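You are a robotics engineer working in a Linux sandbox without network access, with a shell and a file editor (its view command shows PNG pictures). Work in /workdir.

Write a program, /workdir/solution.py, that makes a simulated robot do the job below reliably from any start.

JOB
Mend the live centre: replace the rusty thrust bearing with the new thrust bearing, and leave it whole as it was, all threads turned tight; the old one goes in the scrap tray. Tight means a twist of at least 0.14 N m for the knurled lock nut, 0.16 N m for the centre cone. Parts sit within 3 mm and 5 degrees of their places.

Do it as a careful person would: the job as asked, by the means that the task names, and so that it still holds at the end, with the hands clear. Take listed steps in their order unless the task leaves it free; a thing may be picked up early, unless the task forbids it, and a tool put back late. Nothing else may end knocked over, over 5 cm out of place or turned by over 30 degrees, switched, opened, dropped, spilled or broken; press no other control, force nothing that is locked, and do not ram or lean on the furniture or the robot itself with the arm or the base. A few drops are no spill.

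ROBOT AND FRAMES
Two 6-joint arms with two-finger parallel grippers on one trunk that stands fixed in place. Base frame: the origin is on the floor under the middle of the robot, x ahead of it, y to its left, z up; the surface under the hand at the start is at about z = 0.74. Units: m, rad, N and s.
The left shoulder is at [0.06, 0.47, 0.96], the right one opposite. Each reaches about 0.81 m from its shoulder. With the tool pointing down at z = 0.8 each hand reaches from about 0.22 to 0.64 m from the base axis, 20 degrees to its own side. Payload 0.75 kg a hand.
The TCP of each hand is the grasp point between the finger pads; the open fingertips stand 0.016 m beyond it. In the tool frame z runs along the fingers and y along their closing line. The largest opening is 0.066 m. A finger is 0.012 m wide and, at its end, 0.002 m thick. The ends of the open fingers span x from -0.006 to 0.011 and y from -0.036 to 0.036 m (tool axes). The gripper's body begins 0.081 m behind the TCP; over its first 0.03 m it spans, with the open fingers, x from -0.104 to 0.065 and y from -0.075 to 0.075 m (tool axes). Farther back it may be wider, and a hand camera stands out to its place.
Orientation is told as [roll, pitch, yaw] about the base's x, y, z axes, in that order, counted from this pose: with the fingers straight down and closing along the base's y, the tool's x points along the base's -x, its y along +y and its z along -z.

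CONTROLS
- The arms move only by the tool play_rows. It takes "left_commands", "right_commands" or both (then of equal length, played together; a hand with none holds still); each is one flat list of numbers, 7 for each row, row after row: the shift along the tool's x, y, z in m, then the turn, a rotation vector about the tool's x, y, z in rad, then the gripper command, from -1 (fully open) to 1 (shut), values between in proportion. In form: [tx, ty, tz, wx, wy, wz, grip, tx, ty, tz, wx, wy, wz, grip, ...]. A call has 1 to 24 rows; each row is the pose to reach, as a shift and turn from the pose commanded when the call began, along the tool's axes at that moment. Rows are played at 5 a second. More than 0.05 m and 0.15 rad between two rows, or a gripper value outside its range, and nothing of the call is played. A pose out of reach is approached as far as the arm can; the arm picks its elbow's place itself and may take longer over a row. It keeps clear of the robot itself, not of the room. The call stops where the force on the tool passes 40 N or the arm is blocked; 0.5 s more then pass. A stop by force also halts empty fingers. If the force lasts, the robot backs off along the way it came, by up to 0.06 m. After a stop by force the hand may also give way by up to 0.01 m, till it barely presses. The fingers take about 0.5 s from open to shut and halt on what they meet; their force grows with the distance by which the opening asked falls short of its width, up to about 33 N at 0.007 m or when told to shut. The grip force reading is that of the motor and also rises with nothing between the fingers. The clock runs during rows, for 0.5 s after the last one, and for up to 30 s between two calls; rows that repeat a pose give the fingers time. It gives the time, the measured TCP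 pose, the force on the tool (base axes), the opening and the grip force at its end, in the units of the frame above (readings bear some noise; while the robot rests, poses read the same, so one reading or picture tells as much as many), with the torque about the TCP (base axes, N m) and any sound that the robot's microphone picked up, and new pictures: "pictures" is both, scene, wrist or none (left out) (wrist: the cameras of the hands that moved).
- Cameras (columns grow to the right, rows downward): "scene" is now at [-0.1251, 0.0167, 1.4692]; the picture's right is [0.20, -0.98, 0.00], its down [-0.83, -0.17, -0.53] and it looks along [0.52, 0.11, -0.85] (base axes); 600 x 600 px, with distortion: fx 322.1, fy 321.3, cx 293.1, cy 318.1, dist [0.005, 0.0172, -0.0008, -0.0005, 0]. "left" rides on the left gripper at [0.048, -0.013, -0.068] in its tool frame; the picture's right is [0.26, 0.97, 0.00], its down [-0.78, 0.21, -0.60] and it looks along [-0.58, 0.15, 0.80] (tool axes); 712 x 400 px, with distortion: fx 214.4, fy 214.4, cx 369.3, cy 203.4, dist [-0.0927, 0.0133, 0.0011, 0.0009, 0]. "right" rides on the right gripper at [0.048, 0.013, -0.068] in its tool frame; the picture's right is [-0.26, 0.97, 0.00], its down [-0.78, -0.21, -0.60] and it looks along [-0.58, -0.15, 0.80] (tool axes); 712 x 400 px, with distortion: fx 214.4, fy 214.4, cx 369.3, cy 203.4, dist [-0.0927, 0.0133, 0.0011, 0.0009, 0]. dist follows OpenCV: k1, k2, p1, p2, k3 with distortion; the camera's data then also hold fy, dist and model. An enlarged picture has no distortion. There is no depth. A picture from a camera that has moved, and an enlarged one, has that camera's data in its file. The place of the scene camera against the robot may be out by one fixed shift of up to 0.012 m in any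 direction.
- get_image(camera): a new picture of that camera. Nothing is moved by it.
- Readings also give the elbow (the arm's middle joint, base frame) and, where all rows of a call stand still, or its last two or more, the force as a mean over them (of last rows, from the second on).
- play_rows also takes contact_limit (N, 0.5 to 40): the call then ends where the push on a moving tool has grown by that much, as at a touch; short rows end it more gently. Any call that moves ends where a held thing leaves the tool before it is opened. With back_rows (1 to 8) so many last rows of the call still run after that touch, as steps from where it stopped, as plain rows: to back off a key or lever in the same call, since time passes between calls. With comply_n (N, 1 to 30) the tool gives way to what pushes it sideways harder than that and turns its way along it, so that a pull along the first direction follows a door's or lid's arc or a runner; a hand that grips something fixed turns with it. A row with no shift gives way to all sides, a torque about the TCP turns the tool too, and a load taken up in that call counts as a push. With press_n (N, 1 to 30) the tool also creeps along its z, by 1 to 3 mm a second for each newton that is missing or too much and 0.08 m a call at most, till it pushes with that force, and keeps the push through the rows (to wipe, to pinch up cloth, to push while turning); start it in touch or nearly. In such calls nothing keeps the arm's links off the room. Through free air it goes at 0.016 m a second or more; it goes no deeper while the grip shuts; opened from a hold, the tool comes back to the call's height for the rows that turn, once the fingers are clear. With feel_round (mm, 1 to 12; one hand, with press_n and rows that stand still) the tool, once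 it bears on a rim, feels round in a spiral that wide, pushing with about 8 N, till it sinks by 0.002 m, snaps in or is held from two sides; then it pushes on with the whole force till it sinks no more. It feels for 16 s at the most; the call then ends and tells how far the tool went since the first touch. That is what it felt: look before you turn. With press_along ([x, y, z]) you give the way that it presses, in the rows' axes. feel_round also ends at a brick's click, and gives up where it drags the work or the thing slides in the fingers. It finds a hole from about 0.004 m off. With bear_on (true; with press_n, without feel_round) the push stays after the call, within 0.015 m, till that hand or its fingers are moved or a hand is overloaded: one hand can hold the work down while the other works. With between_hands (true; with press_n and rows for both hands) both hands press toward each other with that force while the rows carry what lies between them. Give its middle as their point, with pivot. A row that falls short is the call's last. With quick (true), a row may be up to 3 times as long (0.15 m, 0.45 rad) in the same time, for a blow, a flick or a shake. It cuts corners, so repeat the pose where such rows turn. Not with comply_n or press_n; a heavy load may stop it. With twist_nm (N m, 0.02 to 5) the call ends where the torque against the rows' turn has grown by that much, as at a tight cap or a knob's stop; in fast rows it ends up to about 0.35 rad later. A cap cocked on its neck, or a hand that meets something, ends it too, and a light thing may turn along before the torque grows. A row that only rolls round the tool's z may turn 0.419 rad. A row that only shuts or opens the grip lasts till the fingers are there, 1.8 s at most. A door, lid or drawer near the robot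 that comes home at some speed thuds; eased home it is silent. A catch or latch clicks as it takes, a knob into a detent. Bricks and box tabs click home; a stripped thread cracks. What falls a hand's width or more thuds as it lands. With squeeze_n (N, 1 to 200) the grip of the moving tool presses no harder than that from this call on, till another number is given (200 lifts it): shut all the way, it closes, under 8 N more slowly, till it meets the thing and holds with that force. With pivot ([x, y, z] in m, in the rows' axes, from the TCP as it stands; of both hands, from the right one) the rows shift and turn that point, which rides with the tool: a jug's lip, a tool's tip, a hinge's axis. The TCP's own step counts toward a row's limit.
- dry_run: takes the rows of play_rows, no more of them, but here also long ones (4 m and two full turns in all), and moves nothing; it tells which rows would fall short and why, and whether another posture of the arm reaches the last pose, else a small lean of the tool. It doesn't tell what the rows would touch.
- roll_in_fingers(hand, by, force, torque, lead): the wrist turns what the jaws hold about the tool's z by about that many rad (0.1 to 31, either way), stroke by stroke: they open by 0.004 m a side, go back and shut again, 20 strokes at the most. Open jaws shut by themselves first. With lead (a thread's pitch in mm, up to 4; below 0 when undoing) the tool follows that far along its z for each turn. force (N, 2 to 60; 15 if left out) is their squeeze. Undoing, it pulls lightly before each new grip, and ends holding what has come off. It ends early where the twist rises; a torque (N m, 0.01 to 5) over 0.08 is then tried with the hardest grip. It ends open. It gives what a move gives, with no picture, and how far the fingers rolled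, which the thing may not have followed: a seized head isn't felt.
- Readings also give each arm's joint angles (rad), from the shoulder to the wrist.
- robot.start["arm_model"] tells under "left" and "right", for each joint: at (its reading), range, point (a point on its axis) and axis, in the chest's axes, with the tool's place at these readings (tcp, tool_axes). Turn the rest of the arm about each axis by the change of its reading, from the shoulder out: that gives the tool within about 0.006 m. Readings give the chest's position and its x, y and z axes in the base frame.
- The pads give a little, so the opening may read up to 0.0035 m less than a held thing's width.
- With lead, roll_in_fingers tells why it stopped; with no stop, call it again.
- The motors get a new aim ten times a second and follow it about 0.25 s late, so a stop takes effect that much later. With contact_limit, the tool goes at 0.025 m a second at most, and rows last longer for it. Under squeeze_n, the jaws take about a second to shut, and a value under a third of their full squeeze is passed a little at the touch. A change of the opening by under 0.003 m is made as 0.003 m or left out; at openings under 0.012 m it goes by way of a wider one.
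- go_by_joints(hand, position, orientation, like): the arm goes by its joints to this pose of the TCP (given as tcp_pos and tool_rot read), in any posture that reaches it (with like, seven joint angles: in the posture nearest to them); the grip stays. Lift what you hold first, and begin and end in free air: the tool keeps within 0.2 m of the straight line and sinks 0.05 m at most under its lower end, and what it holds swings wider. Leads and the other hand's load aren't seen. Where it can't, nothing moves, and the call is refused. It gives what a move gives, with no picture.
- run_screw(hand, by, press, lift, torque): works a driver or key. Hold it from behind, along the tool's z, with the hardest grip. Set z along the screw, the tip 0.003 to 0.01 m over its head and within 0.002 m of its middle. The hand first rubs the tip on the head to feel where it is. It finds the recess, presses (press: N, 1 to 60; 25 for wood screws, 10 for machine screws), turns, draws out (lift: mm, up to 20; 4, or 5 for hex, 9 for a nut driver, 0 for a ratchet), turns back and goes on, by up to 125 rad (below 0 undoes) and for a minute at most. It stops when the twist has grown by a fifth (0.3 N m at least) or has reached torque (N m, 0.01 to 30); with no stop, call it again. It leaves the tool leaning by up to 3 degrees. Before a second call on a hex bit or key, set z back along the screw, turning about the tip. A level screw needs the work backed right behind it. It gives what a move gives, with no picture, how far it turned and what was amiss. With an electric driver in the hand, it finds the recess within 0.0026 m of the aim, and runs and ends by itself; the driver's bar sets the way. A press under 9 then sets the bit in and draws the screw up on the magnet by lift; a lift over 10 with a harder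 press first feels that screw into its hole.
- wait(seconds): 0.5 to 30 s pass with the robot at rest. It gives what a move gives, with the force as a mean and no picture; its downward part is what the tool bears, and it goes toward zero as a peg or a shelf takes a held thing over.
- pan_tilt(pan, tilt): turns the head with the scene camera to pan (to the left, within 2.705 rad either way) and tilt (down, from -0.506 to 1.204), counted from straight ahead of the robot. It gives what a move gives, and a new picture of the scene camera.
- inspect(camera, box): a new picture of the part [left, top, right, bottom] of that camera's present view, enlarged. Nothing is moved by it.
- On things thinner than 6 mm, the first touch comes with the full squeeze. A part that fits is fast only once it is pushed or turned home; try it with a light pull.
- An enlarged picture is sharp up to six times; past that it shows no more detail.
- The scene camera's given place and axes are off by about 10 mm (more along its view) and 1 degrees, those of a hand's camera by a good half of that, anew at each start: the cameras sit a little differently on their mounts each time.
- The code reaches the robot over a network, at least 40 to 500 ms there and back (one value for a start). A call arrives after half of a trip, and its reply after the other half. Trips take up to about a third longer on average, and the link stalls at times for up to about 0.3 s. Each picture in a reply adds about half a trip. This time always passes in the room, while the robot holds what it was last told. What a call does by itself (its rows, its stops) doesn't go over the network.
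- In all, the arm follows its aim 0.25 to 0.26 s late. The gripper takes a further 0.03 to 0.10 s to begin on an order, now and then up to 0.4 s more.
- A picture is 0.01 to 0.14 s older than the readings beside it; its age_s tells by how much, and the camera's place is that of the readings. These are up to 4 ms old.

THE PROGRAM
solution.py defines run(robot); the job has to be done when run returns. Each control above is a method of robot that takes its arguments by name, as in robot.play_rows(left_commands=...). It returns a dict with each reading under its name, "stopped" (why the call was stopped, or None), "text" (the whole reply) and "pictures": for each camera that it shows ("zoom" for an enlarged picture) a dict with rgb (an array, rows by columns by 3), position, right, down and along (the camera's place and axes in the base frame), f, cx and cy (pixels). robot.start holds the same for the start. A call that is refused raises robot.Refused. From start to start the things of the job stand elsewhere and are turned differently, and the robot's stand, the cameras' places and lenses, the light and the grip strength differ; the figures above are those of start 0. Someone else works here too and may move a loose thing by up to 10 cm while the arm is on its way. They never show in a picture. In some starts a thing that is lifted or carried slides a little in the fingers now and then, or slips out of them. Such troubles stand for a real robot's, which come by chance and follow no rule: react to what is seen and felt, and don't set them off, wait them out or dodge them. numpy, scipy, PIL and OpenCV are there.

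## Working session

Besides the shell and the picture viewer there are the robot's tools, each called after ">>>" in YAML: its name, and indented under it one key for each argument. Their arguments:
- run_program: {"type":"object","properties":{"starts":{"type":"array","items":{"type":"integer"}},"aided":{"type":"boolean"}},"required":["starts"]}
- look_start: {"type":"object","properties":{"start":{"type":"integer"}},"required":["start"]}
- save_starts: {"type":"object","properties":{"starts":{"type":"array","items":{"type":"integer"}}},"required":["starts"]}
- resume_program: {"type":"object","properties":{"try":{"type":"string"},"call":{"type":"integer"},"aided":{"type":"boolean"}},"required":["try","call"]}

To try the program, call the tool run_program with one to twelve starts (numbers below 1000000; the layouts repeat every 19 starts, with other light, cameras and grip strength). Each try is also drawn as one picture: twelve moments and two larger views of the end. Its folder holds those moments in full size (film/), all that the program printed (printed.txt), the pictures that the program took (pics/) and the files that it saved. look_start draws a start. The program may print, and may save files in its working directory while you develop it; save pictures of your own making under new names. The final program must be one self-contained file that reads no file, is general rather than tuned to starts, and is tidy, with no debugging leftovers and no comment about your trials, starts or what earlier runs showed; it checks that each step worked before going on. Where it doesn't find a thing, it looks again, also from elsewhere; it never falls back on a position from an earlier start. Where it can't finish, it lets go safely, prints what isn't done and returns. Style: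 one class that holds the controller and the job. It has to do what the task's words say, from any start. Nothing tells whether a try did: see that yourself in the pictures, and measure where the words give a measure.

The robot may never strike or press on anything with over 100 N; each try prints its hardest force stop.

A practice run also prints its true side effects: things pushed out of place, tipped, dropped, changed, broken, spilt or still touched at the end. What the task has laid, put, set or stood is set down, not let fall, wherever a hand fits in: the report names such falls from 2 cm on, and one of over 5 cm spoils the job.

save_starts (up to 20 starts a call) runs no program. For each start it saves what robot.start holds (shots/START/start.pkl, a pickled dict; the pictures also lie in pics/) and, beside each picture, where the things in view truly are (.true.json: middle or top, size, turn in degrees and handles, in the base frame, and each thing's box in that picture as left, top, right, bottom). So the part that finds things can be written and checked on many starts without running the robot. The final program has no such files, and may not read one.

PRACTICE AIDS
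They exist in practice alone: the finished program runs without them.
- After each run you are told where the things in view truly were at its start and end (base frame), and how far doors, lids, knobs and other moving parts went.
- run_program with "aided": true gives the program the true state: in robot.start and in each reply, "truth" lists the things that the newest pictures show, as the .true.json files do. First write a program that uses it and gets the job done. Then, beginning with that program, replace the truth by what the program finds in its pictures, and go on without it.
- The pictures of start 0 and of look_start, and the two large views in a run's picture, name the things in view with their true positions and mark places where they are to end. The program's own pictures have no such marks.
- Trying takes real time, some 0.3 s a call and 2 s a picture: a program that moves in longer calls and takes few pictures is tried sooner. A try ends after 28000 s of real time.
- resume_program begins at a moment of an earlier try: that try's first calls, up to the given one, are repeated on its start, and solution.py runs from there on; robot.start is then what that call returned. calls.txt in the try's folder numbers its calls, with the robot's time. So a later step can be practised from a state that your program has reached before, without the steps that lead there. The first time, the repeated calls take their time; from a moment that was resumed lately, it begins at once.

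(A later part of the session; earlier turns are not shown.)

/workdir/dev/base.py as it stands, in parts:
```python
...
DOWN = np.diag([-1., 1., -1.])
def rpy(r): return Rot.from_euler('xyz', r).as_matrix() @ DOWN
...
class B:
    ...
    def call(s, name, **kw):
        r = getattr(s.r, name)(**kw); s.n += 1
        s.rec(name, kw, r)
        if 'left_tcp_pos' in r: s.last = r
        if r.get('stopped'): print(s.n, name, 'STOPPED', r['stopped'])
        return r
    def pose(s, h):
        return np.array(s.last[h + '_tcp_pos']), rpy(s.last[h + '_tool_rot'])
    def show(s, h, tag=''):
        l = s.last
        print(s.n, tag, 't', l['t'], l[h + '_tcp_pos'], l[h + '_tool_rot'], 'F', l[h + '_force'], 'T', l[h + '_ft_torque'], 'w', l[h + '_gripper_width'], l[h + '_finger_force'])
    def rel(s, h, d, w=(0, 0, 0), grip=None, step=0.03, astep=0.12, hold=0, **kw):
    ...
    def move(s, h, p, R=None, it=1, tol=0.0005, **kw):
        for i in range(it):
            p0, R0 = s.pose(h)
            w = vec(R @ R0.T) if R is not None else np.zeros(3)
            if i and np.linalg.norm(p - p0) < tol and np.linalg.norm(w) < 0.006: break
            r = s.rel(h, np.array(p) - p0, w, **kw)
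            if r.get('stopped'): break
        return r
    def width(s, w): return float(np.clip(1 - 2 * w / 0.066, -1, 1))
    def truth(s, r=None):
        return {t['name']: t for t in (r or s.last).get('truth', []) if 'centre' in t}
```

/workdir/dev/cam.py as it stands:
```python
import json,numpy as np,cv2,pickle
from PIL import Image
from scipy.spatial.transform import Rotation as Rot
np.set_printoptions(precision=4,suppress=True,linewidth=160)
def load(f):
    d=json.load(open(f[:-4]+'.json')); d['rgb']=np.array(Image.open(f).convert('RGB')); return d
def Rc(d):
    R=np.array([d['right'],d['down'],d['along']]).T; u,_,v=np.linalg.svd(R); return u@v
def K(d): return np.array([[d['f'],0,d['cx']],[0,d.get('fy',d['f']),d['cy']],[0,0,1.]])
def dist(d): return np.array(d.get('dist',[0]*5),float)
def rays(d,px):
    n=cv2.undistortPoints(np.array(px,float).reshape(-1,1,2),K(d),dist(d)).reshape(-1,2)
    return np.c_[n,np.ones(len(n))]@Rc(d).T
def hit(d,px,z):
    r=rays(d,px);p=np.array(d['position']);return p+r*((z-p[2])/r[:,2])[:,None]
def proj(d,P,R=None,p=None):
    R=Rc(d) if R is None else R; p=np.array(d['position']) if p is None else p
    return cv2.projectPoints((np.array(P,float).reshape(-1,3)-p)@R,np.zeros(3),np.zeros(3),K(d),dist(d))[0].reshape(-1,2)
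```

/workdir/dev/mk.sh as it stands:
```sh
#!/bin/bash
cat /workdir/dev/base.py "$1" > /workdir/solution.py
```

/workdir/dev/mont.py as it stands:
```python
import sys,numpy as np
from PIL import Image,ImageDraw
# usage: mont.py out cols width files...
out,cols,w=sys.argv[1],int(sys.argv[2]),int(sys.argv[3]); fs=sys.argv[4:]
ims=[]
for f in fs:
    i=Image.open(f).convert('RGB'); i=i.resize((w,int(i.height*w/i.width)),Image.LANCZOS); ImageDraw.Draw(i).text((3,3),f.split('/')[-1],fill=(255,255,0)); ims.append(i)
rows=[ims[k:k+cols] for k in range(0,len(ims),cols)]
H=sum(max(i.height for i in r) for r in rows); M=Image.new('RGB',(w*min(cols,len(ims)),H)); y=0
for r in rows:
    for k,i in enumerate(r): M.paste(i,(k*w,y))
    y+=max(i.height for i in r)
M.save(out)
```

```bash
cd /workdir; cd runs/004_start0; ls pics/*.png | tr '\n' ' '; python3 - <<'E'
import pickle
L=pickle.load(open('log.pkl','rb'))
for n,name,kw,d in L:
    if name=='roll_in_fingers':
        print({k:v for k,v in d.items() if not k.startswith('right') and k not in('truth','cams','text')}); 
print(L[-3][3]['text'])
E
cd pics; python3 /workdir/dev/mont.py /tmp/m.png 4 450 $(ls *zoom.png)
```

```text
pics/000_left.png pics/000_right.png pics/000_scene.png pics/005_zoom.png pics/006_zoom.png pics/009_zoom.png pics/010_zoom.png pics/013_zoom.png pics/014_zoom.png pics/017_zoom.png pics/018_zoom.png pics/021_zoom.png pics/022_zoom.png pics/025_zoom.png pics/026_zoom.png {'stopped': None, 't': 47.2, 'left_tcp_pos': [0.429, 0.129, 0.8634], 'left_tool_rot': [0.012, 0.007, 0.88], 'left_force': [-2.6, 1.4, -0.8], 'left_mean force': [-1.14, 1.13, -0.04], 'left_ft_torque': [-0.08, -0.12, -0.02], 'left_gripper_width': 0.0659, 'left_finger_force': 0.0, 'left_joint angles': [0.744, 0.627, 0.0, 1.302, 0.009, 1.225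, 1.618], 'left_elbow': [0.2251, 0.3179, 1.1679], 'chest position': [-0.0, -0.0001, 0.96], 'chest axes': [[1.0, 0.0, 0.0], [0.0, 1.0, 0.0], [0.0, 0.0, 1.0]], 'head pan, tilt': [0.201, 1.009], 'fingers rolled': -3.002, 'strokes': 4}
{'stopped': None, 't': 110.2, 'left_tcp_pos': [0.429, 0.1277, 0.867], 'left_tool_rot': [0.014, -0.01, 1.885], 'left_force': [-2.3, 2.8, 0.0], 'left_mean force': [-1.37, 1.2, -0.19], 'left_ft_torque': [-0.05, -0.14, 0.02], 'left_gripper_width': 0.0638, 'left_finger_force': 0.1, 'left_joint angles': [0.745, 0.627, 0.0, 1.29, 0.009, 1.241, 2.625], 'left_elbow': [0.2251, 0.3179, 1.1679], 'chest position': [-0.0, -0.0001, 0.96], 'chest axes': [[1.0, 0.0, 0.0], [0.0, 1.0, 0.0], [0.0, 0.0, 1.0]], 'head pan, tilt': [0.201, 1.009], 'fingers rolled': -9.163, 'strokes': 5}
{'stopped': None, 't': 174.9, 'left_tcp_pos': [0.4286, 0.1286, 0.8651], 'left_tool_rot': [0.011, -0.01, 1.845], 'left_force': [-2.5, 1.3, -0.6], 'left_mean force': [-0.92, 1.04, -0.39], 'left_ft_torque': [-0.06, -0.15, -0.02], 'left_gripper_width': 0.0636, 'left_finger_force': 0.0, 'left_joint angles': [0.745, 0.625, 0.0, 1.299, 0.005, 1.232, 2.588], 'left_elbow': [0.2239, 0.3181, 1.168], 'chest position': [-0.0, -0.0001, 0.96], 'chest axes': [[1.0, 0.0, 0.0], [0.0, 1.0, 0.0], [0.0, 0.0, 1.0]], 'head pan, tilt': [0.201, 1.009], 'fingers rolled': -4.573, 'strokes': 5}
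t: 174.9
left_tcp_pos: [0.4286, 0.1286, 0.8651]
left_tool_rot: [0.011, -0.01, 1.845]
left_force: [-2.5, 1.3, -0.6]
left_mean force: [-0.92, 1.04, -0.39]
left_ft_torque: [-0.06, -0.15, -0.02]
left_gripper_width: 0.0636
left_finger_force: 0.0
left_joint angles: [0.745, 0.625, 0.0, 1.299, 0.005, 1.232, 2.588]
left_elbow: [0.2239, 0.3181, 1.168]
right_tcp_pos: [0.2992, -0.3507, 1.0483]
right_tool_rot: [0.007, 0.003, -0.004]
right_force: [0.2, 0.0, 0.0]
right_mean force: [0.02, -0.02, -0.03]
right_ft_torque: [0.0, 0.01, -0.02]
right_gripper_width: 0.0659
right_finger_force: 0.1
right_joint angles: [0.457, -0.302, 0.0, 1.927, 0.009, 1.517, 0.457]
right_elbow: [0.0311, -0.4842, 1.264]
chest position: [-0.0, -0.0001, 0.96]
chest axes: [[1.0, 0.0, 0.0], [0.0, 1.0, 0.0], [0.0, 0.0, 1.0]]
head pan, tilt: [0.201, 1.009]
fingers rolled: -4.573
strokes: 5
```

View /tmp/m.png

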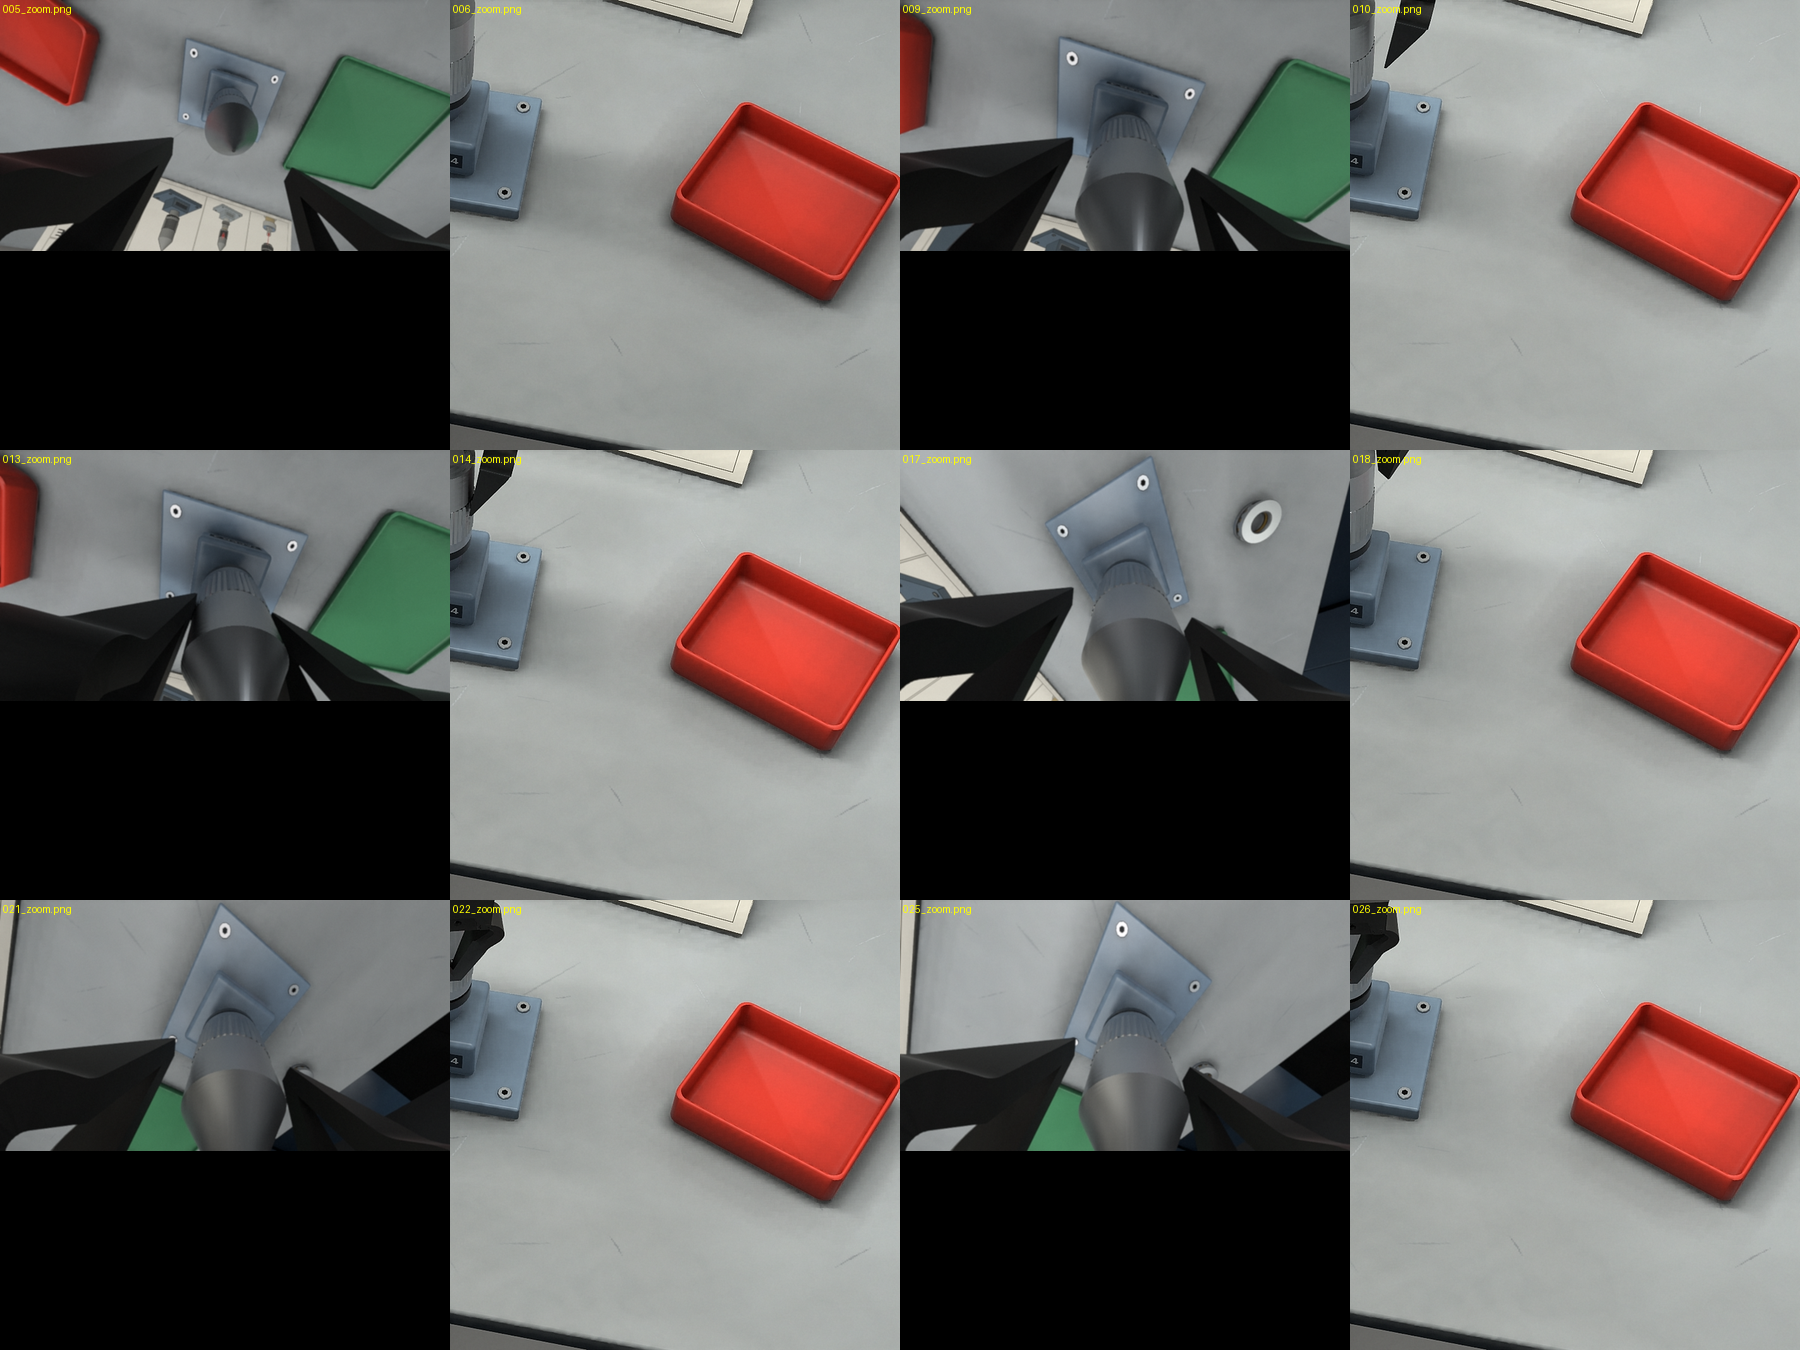

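```bash
cd /workdir; cat >> dev/base.py <<'E'
    def scene_zoom(s, P, half=40):
        if not hasattr(s, 'sc'): s.sc = s.call('get_image', camera='scene')['pictures']['scene']
        d = s.sc; q = np.array([d['right'], d['down'], d['along']]) @ (np.array(P) - d['position'])
        u, v = d['cx'] + d['f'] * q[0] / q[2], d['cy'] + d['f'] * q[1] / q[2]
        return s.call('inspect', camera='scene', box=[int(u - half), int(v - half), int(u + half), int(v + half)])
    def pt(s, r):
        print('   truth', [(t['name'], t['centre'], t['size'], t['yaw'], t['tilt']) for t in r['truth'] if 'centre' in t and 'tray' not in t['name'] and 'leaf' not in t['name'] and t['name'] != 'thrust bearing'])
    def extra(s, r):
        print('   ', r['text'].split('head pan')[1].split('\n', 1)[-1].replace('\n', ' | '), '|', r['text'].split('left_tcp_pos')[0].replace('\n', ' | '))
E
cat > dev/e3.py <<'E'
def run(robot):
    b = B(robot)
    c = np.array([0.43, 0.13, 0.865])
    def pics():
        b.call('inspect', camera='left', box=[230, 40, 510, 197])
        b.pt(b.scene_zoom(c + [0.0, 0.02, -0.02]))
    for i in range(3):
        r = b.call('roll_in_fingers', hand='left', by=-20, force=15, lead=-1.5); b.extra(r); b.show('left'); pics()
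        if b.last['left_gripper_width'] < 0.043: break
    else: return
    b.grip['left'] = 1
    b.rel('left', [0, 0, 0.09], step=0.005, contact_limit=15); b.show('left'); pics()
    p, R = b.pose('left')
    b.move('left', np.array([0.47, 0.41, p[2]]), DOWN); b.show('left'); pics()
    b.move('left', np.array([0.47, 0.41, 0.82]), DOWN); b.show('left')
    b.rel('left', [0, 0, -0.04], step=0.002, contact_limit=6); b.show('left'); b.extra(b.last)
    b.rel('left', [0, 0, 0], grip=-1, hold=3); b.show('left')
    b.rel('left', [0, 0, 0.12]); b.show('left')
    b.pt(b.scene_zoom(c + [0.0, 0.02, -0.02], 25))
    b.move('left', np.array([c[0], c[1], 0.93]), DOWN, it=2); b.show('left'); pics()
E
dev/mk.sh dev/e3.py
```

```text
(no output)
```

>>> resume_program:
  try: "004_start0"
  call: 21
  aided: true

```text
start 0: the program ran to its end; ended at 395 s after 10 calls; force stops 0; side effects: none; picture: runs/005_start0/film.png
truly, at the start (base frame, m): thrust bearing middle [0.309, 0.144, 0.747], turned 104.0 degrees; centre cone middle [0.43, 0.13, 0.865], turned -90.0 degrees; scrap tray top [0.423, -0.107, 0.744], turned 67.0 degrees; scrap tray middle [0.423, -0.107, 0.755], turned 67.0 degrees; green parts tray middle [0.43, 0.355, 0.746], turned -90.0 degrees
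truly, at the end (base frame, m): thrust bearing middle [0.309, 0.144, 0.747], turned 104.0 degrees; centre cone middle [0.43, 0.13, 0.87], turned -167.0 degrees; scrap tray top [0.423, -0.107, 0.744], turned 67.0 degrees; green parts tray middle [0.43, 0.355, 0.746], turned -90.0 degrees; scrap tray middle [0.423, -0.107, 0.755], turned 67.0 degrees; leaflet middle [0.704, 0.122, 0.873], turned -100.0 degrees
    fingers rolled: -6.946 | strokes: 4 | t: 252.5 | 
1  t 252.5 [0.4301, 0.1257, 0.8447] [0.03, -0.002, 1.803] F [-0.5, 0.6, -0.8] T [-0.11, -0.18, -0.02] w 0.0659 0.0
   truth [('centre cone', [0.43, 0.129, 0.87], [0.042, 0.042, 0.104], -172.0, 0)]
    fingers rolled: -9.599 | strokes: 4 | t: 321.6 | 
5  t 321.6 [0.4283, 0.1319, 0.8492] [0.032, -0.002, 2.004] F [-2.0, 0.5, -0.2] T [0.0, 0.05, 0.01] w 0.0659 0.0
   truth [('centre cone', [0.43, 0.13, 0.87], [0.042, 0.042, 0.104], 10.0, 0)]
    fingers rolled: -9.425 | strokes: 4 | t: 394.6 | 
8  t 394.6 [0.4288, 0.131, 0.8592] [0.037, -0.005, 2.121] F [-1.3, 2.0, -0.3] T [0.01, 0.0, 0.02] w 0.0659 0.2
   truth [('centre cone', [0.43, 0.13, 0.87], [0.042, 0.042, 0.104], -167.0, 0)]
```

```bash
cd /workdir; cd runs/005_start0/pics; python3 /workdir/dev/mont.py /tmp/m.png 3 600 $(ls *zoom.png | tail -6 | awk 'NR%2==1') $(ls *zoom.png | tail -6| awk 'NR%2==0')
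```

```text
(no output)
```

View /tmp/m.png

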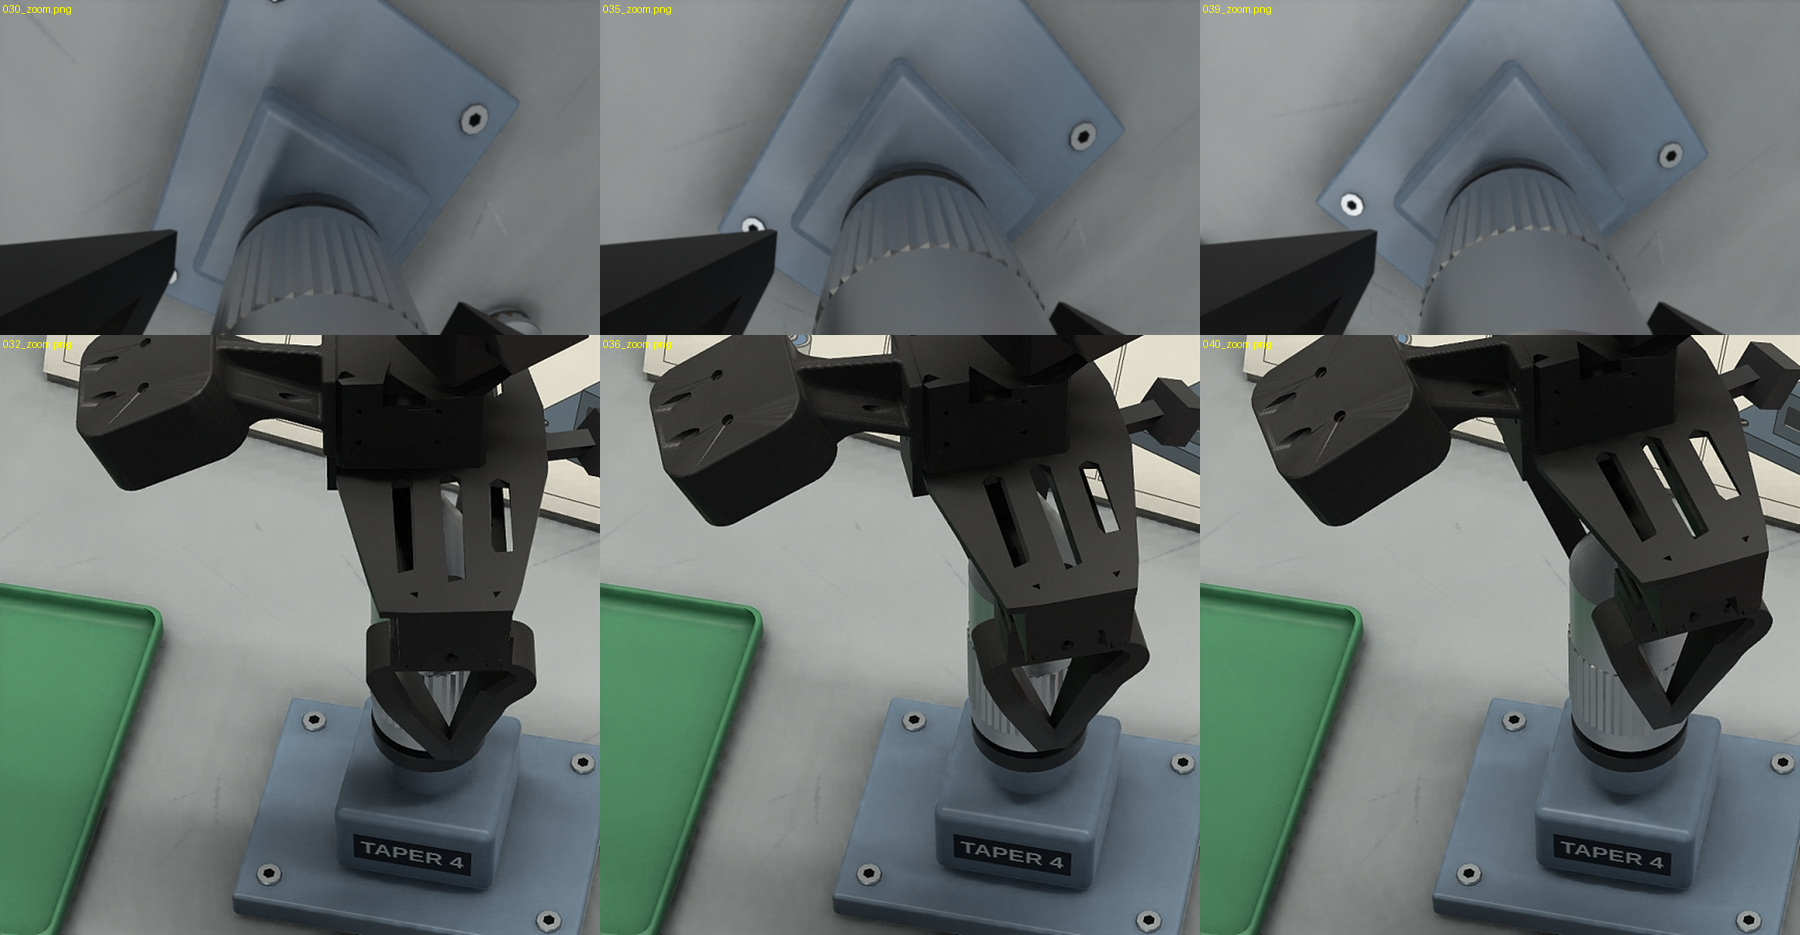

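```bash
cd /workdir; tail -3 runs/005_start0/calls.txt; cat > dev/e3.py <<'E'
def run(robot):
    b = B(robot)
    c = np.array([0.43, 0.13, 0.865])
    def pics():
        b.call('inspect', camera='left', box=[230, 40, 510, 197])
        b.pt(b.scene_zoom(c + [0.0, 0.0, -0.02], 35))
    b.move('left', np.array([0.428, 0.128, 0.87]), DOWN, it=2); b.show('left')
    b.rel('left', [0, 0, 0], grip=1, hold=3, squeeze_n=20); b.show('left'); pics()
    b.rel('left', [0, 0, 0.09], step=0.005, contact_limit=15); b.show('left'); pics()
    p, R = b.pose('left')
    if p[2] < 0.94: return
    b.move('left', np.array([0.47, 0.41, p[2]]), DOWN); b.show('left'); pics()
    b.move('left', np.array([0.47, 0.41, 0.82]), DOWN); b.show('left')
    b.rel('left', [0, 0, -0.04], step=0.002, contact_limit=6); b.show('left'); b.extra(b.last)
    b.rel('left', [0, 0, 0], grip=-1, hold=3); b.show('left')
    b.rel('left', [0, 0, 0.13]); b.show('left')
    b.pt(b.scene_zoom(c + [0.0, 0.0, -0.02], 25))
    b.move('left', np.array([c[0], c[1], 0.93]), DOWN, it=2); b.show('left'); pics()
    b.move('left', np.array([c[0]-0.1, c[1], 0.87]), rpy([0,-0.6,0]), it=2); b.show('left'); b.call('get_image', camera='left'); b.call('inspect', camera='left', box=[250, 100, 490, 235])
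E
dev/mk.sh dev/e3.py
```

```text
29 394.6 s roll_in_fingers
30 394.7 s inspect
31 394.9 s inspect
```

>>> resume_program:
  try: "005_start0"
  call: 31
  aided: true

```text
start 0: the program ran to its end; ended at 427 s after 25 calls; force stops 0; side effects: none; picture: runs/006_start0/film.png
truly, at the start (base frame, m): thrust bearing middle [0.309, 0.144, 0.747], turned 104.0 degrees; centre cone middle [0.43, 0.13, 0.865], turned -90.0 degrees; scrap tray top [0.423, -0.107, 0.744], turned 67.0 degrees; scrap tray middle [0.423, -0.107, 0.755], turned 67.0 degrees; green parts tray middle [0.43, 0.355, 0.746], turned -90.0 degrees
truly, at the end (base frame, m): thrust bearing middle [0.309, 0.144, 0.747], turned 104.0 degrees; brass spacer middle [0.43, 0.13, 0.845], turned -86.0 degrees; sealed ball bearing middle [0.43, 0.13, 0.858], turned -93.0 degrees; knurled lock nut middle [0.43, 0.13, 0.871], turned -90.0 degrees; centre cone middle [0.479, 0.408, 0.796], turned -167.0 degrees; rusty thrust bearing middle [0.43, 0.13, 0.831], turned -90.0 degrees; scrap tray top [0.423, -0.107, 0.744], turned 67.0 degrees; green parts tray middle [0.43, 0.355, 0.746], turned -90.0 degrees; scrap tray middle [0.423, -0.107, 0.755], turned 67.0 degrees; leaflet middle [0.704, 0.122, 0.873], turned -100.0 degrees
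, 0.9478] [0.014, 0.021, -0.007] F [2.0, -2.7, -7.8] T [-0.08, -0.11, 0.0] w 0.0405 19.8
   truth [('brass spacer', [0.43, 0.13, 0.845], [0.023, 0.023, 0.014], -86.0, 0), ('sealed ball bearing', [0.43, 0.13, 0.858], [0.032, 0.032, 0.011], -93.0, 0), ('knurled lock nut', [0.43, 0.13, 0.871], [0.027, 0.027, 0.015], -90.0, 0), ('centre cone', [0.426, 0.131, 0.949], [0.042, 0.042, 0.104], -167.0, 3), ('rusty thrust bearing', [0.43, 0.13, 0.831], [0.032, 0.032, 0.015], -90.0, 0)]
10  t 410.1 [0.4714, 0.4097, 0.9492] [-0.03, 0.002, 0.009] F [7.7, -1.2, -4.5] T [0.03, 0.14, -0.05] w 0.0405 20.0
   truth [('brass spacer', [0.43, 0.13, 0.845], [0.023, 0.023, 0.014], -86.0, 0), ('sealed ball bearing', [0.43, 0.13, 0.858], [0.032, 0.032, 0.011], -93.0, 0), ('knurled lock nut', [0.43, 0.13, 0.871], [0.027, 0.027, 0.015], -90.0, 0), ('centre cone', [0.471, 0.41, 0.95], [0.042, 0.042, 0.104], -166.0, 4), ('rusty thrust bearing', [0.43, 0.13, 0.831], [0.032, 0.032, 0.015], -90.0, 0)]
13  t 412.0 [0.4743, 0.4082, 0.8348] [-0.012, -0.033, -0.002] F [-0.5, -0.1, -2.2] T [-0.01, 0.14, 0.04] w 0.0405 19.5
14  t 416.6 [0.4753, 0.4082, 0.7958] [-0.01, -0.038, -0.004] F [0.4, 1.1, 1.7] T [0.09, 0.24, 0.01] w 0.0405 19.6
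    , tilt: [0.201, 1.009] | t: 416.6 | 
15  t 418.6 [0.4753, 0.4081, 0.7958] [-0.01, -0.038, -0.002] F [0.6, 0.0, 0.8] T [0.06, -0.01, -0.01] w 0.0659 0.0
16  t 420.2 [0.4721, 0.4088, 0.9132] [-0.006, -0.009, -0.002] F [0.9, 0.2, -4.1] T [-0.06, -0.13, 0.0] w 0.0659 0.0
   truth [('brass spacer', [0.43, 0.13, 0.845], [0.023, 0.023, 0.014], -86.0, 0), ('sealed ball bearing', [0.43, 0.13, 0.858], [0.032, 0.032, 0.011], -93.0, 0), ('knurled lock nut', [0.43, 0.13, 0.871], [0.027, 0.027, 0.015], -90.0, 0), ('centre cone', [0.479, 0.408, 0.796], [0.042, 0.042, 0.104], -167.0, 0), ('rusty thrust bearing', [0.43, 0.13, 0.831], [0.032, 0.032, 0.015], -90.0, 0)]
19  t 423.7 [0.4301, 0.1291, 0.9307] [0.007, -0.004, 0.004] F [-5.3, 5.0, -1.1] T [-0.1, -0.14, -0.01] w 0.0659 0.0
   truth [('brass spacer', [0.43, 0.13, 0.845], [0.023, 0.023, 0.014], -86.0, 0), ('sealed ball bearing', [0.43, 0.13, 0.858], [0.032, 0.032, 0.011], -93.0, 0), ('knurled lock nut', [0.43, 0.13, 0.871], [0.027, 0.027, 0.015], -90.0, 0), ('centre cone', [0.479, 0.408, 0.796], [0.042, 0.042, 0.104], -167.0, 0), ('rusty thrust bearing', [0.43, 0.13, 0.831], [0.032, 0.032, 0.015], -90.0, 0)]
23  t 426.5 [0.3297, 0.1304, 0.8693] [0.0, -0.607, -0.002] F [2.1, -4.5, -3.1] T [0.08, 0.05, 0.09] w 0.0659 0.1
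```

```bash
cd /workdir; cd $(ls -d runs/* | tail -1)/pics; ls *.png | tr '\n' ' '; python3 /workdir/dev/mont.py /tmp/m.png 3 600 $(ls *zoom.png | tail -10 | sed -n '3p;5p;8p;4p;6p;7p;9p;10p')
```

```text
042_zoom.png 046_zoom.png 047_scene.png 048_zoom.png 050_zoom.png 051_zoom.png 053_zoom.png 054_zoom.png 059_zoom.png 062_zoom.png 063_zoom.png 067_left.png 068_zoom.png 
```

View /tmp/m.png

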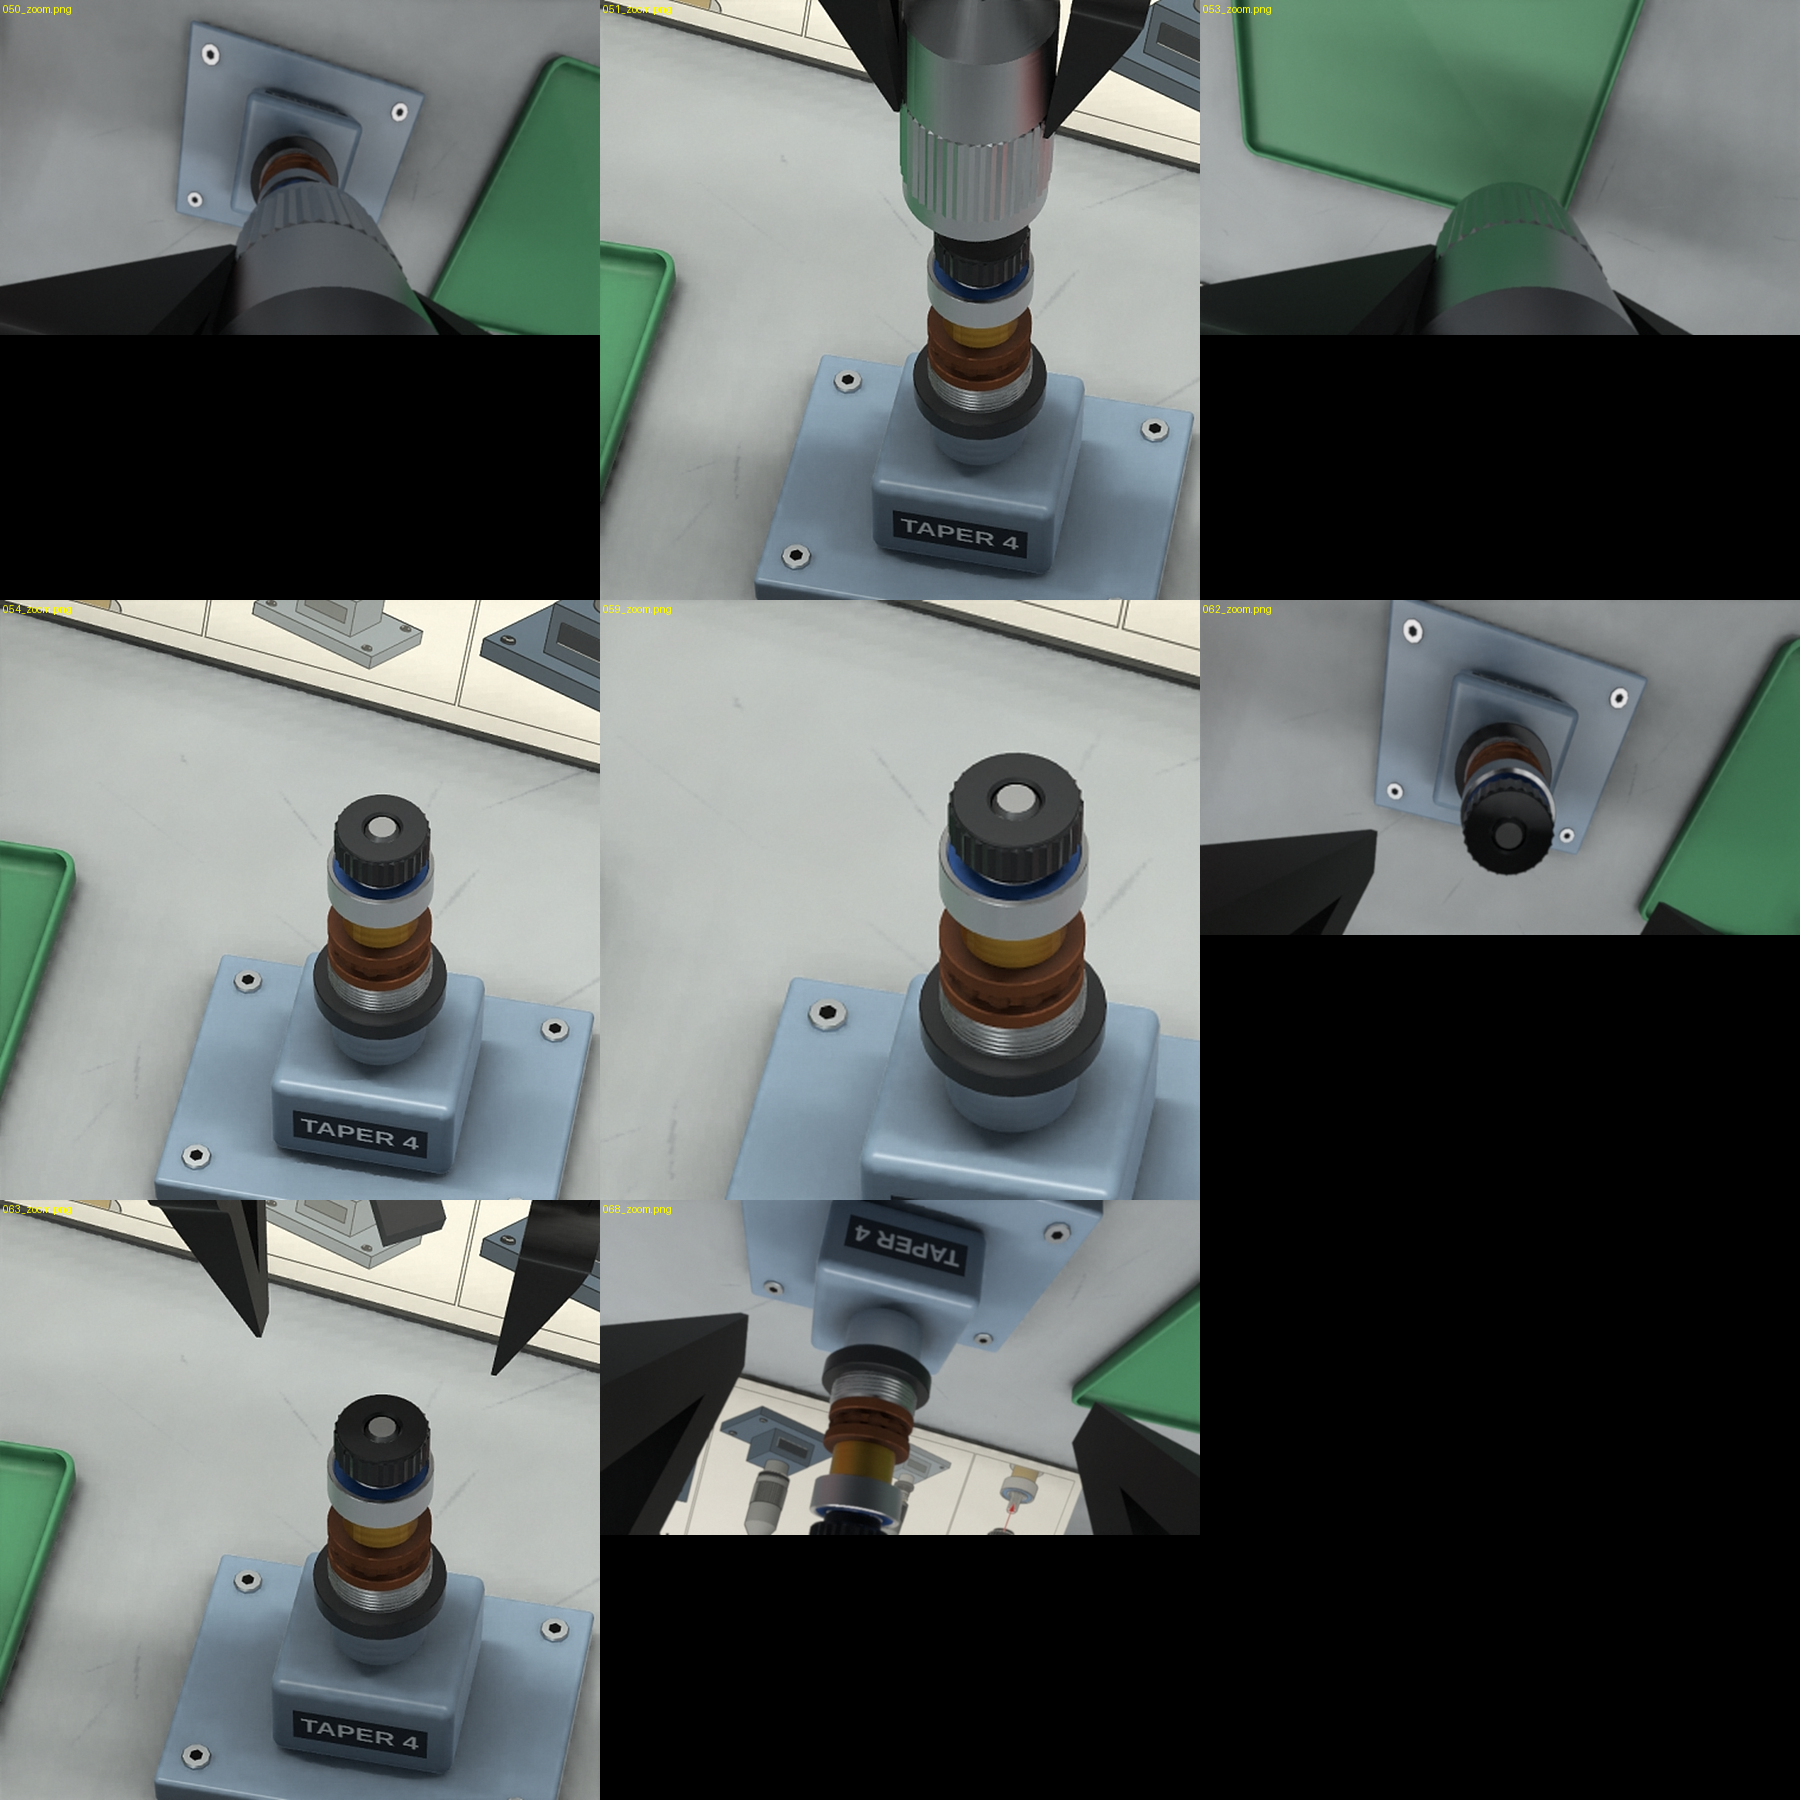

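```bash
cd /workdir
cat > dev/e4.py <<'E'
def run(robot):
    b = B(robot)
    c = np.array(b.truth()['centre cone']['centre'])
    b.move('right', np.array([0.3, -0.35, 1.05]), DOWN)
    rng = np.random.default_rng(1)
    def look():
        p, R = b.pose('left')
        cam = p + R @ [0.048, -0.013, -0.068]
        A = np.array([[0.26, 0.97, 0], [-0.78, 0.21, -0.6], [-0.58, 0.15, 0.8]]) @ R.T
        P = np.array([[c[0] + i * 0.05, c[1] + j * 0.065, 0.752] for i in (-1, 1) for j in (-1, 1)])
        q = (P - cam) @ A.T; uv = q[:, :2] / q[:, 2:]; uv *= (1 - 0.09 * (uv ** 2).sum(1) + 0.013 * (uv ** 2).sum(1) ** 2)[:, None]
        uv = uv * 214.4 + [369.3, 203.4]
        lo = np.maximum(uv.min(0) - 22, 0); hi = np.minimum(uv.max(0) + 22, [712, 400])
        b.call('inspect', camera='left', box=[int(lo[0]), int(lo[1]), int(hi[0]), int(hi[1])])
    poses = [((0, 0, 0.97), (0, 0, y)) for y in (0, 1.0, 2.0, 1.0, 0, -1.0, -2.0, -3.0, -1.5, 0)]
    poses += [((-0.03, 0, 1.02), (0, 0, 0)), ((-0.03, 0, 0.96), (0, 0, 0)), ((0, 0, 0.96), (0.25, 0, 0)), ((0, 0, 0.96), (-0.25, 0, 0)), ((-0.05, 0, 0.96), (0, 0.2, 0)), ((-0.05, 0, 0.96), (0, -0.25, 0)),
              ((-0.04, 0.16, 0.92), (0, 0, -0.5)), ((-0.04, 0.16, 0.85), (0, 0, -0.5)), ((0.03, 0.2, 0.85), (0, 0, -0.5)), ((-0.02, 0.26, 0.9), (0, 0, -0.6)), ((-0.02, 0.2, 0.97), (0, 0, -0.3)), ((-0.06, -0.06, 0.98), (0, 0, 0)), ((0, 0, 0.97), (0, 0, 0))]
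    for d, e in poses:
        b.move('left', np.array([c[0] + d[0], c[1] + d[1], d[2]]), rpy(e)); look()
    for w in (0.066, 0.045, 0.03, 0.015, 0):
        b.rel('left', [0, 0, 0], grip=b.width(w), hold=3)
        b.call('inspect', camera='left', box=[270, 110, 484, 230])
    b.call('get_image', camera='left')
E
dev/mk.sh dev/e4.py
```

```text
(no output)
```

>>> run_program:
  starts: [0,5,12,2]
  aided: true

```text
start 0: the program ran to its end; ended at 58 s after 58 calls; force stops 0; side effects: none; picture: runs/007_start0/film.png
truly, at the start (base frame, m): thrust bearing middle [0.309, 0.144, 0.747], turned 104.0 degrees; centre cone middle [0.43, 0.13, 0.865], turned -90.0 degrees; scrap tray top [0.423, -0.107, 0.744], turned 67.0 degrees; scrap tray middle [0.423, -0.107, 0.755], turned 67.0 degrees; green parts tray middle [0.43, 0.355, 0.746], turned -90.0 degrees
truly, at the end (base frame, m): thrust bearing middle [0.309, 0.144, 0.747], turned 104.0 degrees; centre cone middle [0.43, 0.13, 0.865], turned -90.0 degrees; scrap tray top [0.423, -0.107, 0.744], turned 67.0 degrees; leaflet middle [0.704, 0.122, 0.873], turned -100.0 degrees; green parts tray middle [0.43, 0.355, 0.746], turned -90.0 degrees; scrap tray middle [0.423, -0.107, 0.755], turned 67.0 degrees

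start 5: the program ran to its end; ended at 63 s after 58 calls; force stops 0; side effects: none; picture: runs/007_start5/film.png
truly, at the start (base frame, m): thrust bearing middle [0.267, 0.001, 0.747], turned 56.0 degrees; centre cone middle [0.33, 0.18, 0.865], turned -90.0 degrees; scrap tray top [0.41, -0.09, 0.744], turned -90.0 degrees; scrap tray middle [0.41, -0.09, 0.755], turned -90.0 degrees; green parts tray middle [0.33, 0.405, 0.746], turned -90.0 degrees; leaflet middle [0.603, 0.24, 0.873], turned -97.0 degrees
truly, at the end (base frame, m): thrust bearing middle [0.267, 0.001, 0.747], turned 56.0 degrees; centre cone middle [0.33, 0.18, 0.865], turned -90.0 degrees; scrap tray top [0.41, -0.09, 0.744], turned -90.0 degrees; leaflet middle [0.603, 0.24, 0.873], turned -97.0 degrees; green parts tray middle [0.33, 0.405, 0.746], turned -90.0 degrees; scrap tray middle [0.41, -0.09, 0.755], turned -90.0 degrees

start 12: the program ran to its end; ended at 66 s after 58 calls; force stops 0; side effects: none; picture: runs/007_start12/film.png
truly, at the start (base frame, m): thrust bearing middle [0.356, 0.005, 0.747], turned -160.0 degrees; centre cone middle [0.38, 0.18, 0.865], turned -90.0 degrees; scrap tray top [0.46, -0.09, 0.744], turned -90.0 degrees; scrap tray middle [0.46, -0.09, 0.755], turned -90.0 degrees; green parts tray middle [0.38, 0.405, 0.746], turned -90.0 degrees
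truly, at the end (base frame, m): thrust bearing middle [0.356, 0.005, 0.747], turned -160.0 degrees; centre cone middle [0.38, 0.18, 0.865], turned -90.0 degrees; scrap tray top [0.46, -0.09, 0.744], turned -90.0 degrees; green parts tray middle [0.38, 0.405, 0.746], turned -90.0 degrees; scrap tray middle [0.46, -0.09, 0.755], turned -90.0 degrees; leaflet middle [0.719, 0.086, 0.873], turned -85.0 degrees

start 2: the program ran to its end; ended at 55 s after 58 calls; force stops 0; side effects: none; picture: runs/007_start2/film.png
truly, at the start (base frame, m): thrust bearing middle [0.536, 0.045, 0.747], turned -177.0 degrees; centre cone middle [0.43, 0.13, 0.865], turned -90.0 degrees; scrap tray top [0.445, -0.087, 0.744], turned -126.0 degrees; scrap tray middle [0.445, -0.087, 0.755], turned -126.0 degrees; green parts tray middle [0.43, 0.355, 0.746], turned -90.0 degrees
truly, at the end (base frame, m): thrust bearing middle [0.536, 0.045, 0.747], turned -177.0 degrees; centre cone middle [0.43, 0.13, 0.865], turned -90.0 degrees; scrap tray top [0.445, -0.087, 0.744], turned -126.0 degrees; scrap tray middle [0.445, -0.087, 0.755], turned -126.0 degrees; green parts tray middle [0.43, 0.355, 0.746], turned -90.0 degrees; leaflet middle [0.761, 0.159, 0.873], turned -104.0 degrees
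```

```bash
cd /workdir; ls runs; cd runs/007_start0/pics; python3 /workdir/dev/mont.py /tmp/m.png 5 400 $(ls *zoom.png) $(ls *left.png | tail -1)
```

```text
002_start0
003_start0
004_start0
005_start0
006_start0
007_start0
007_start12
007_start2
007_start5
```

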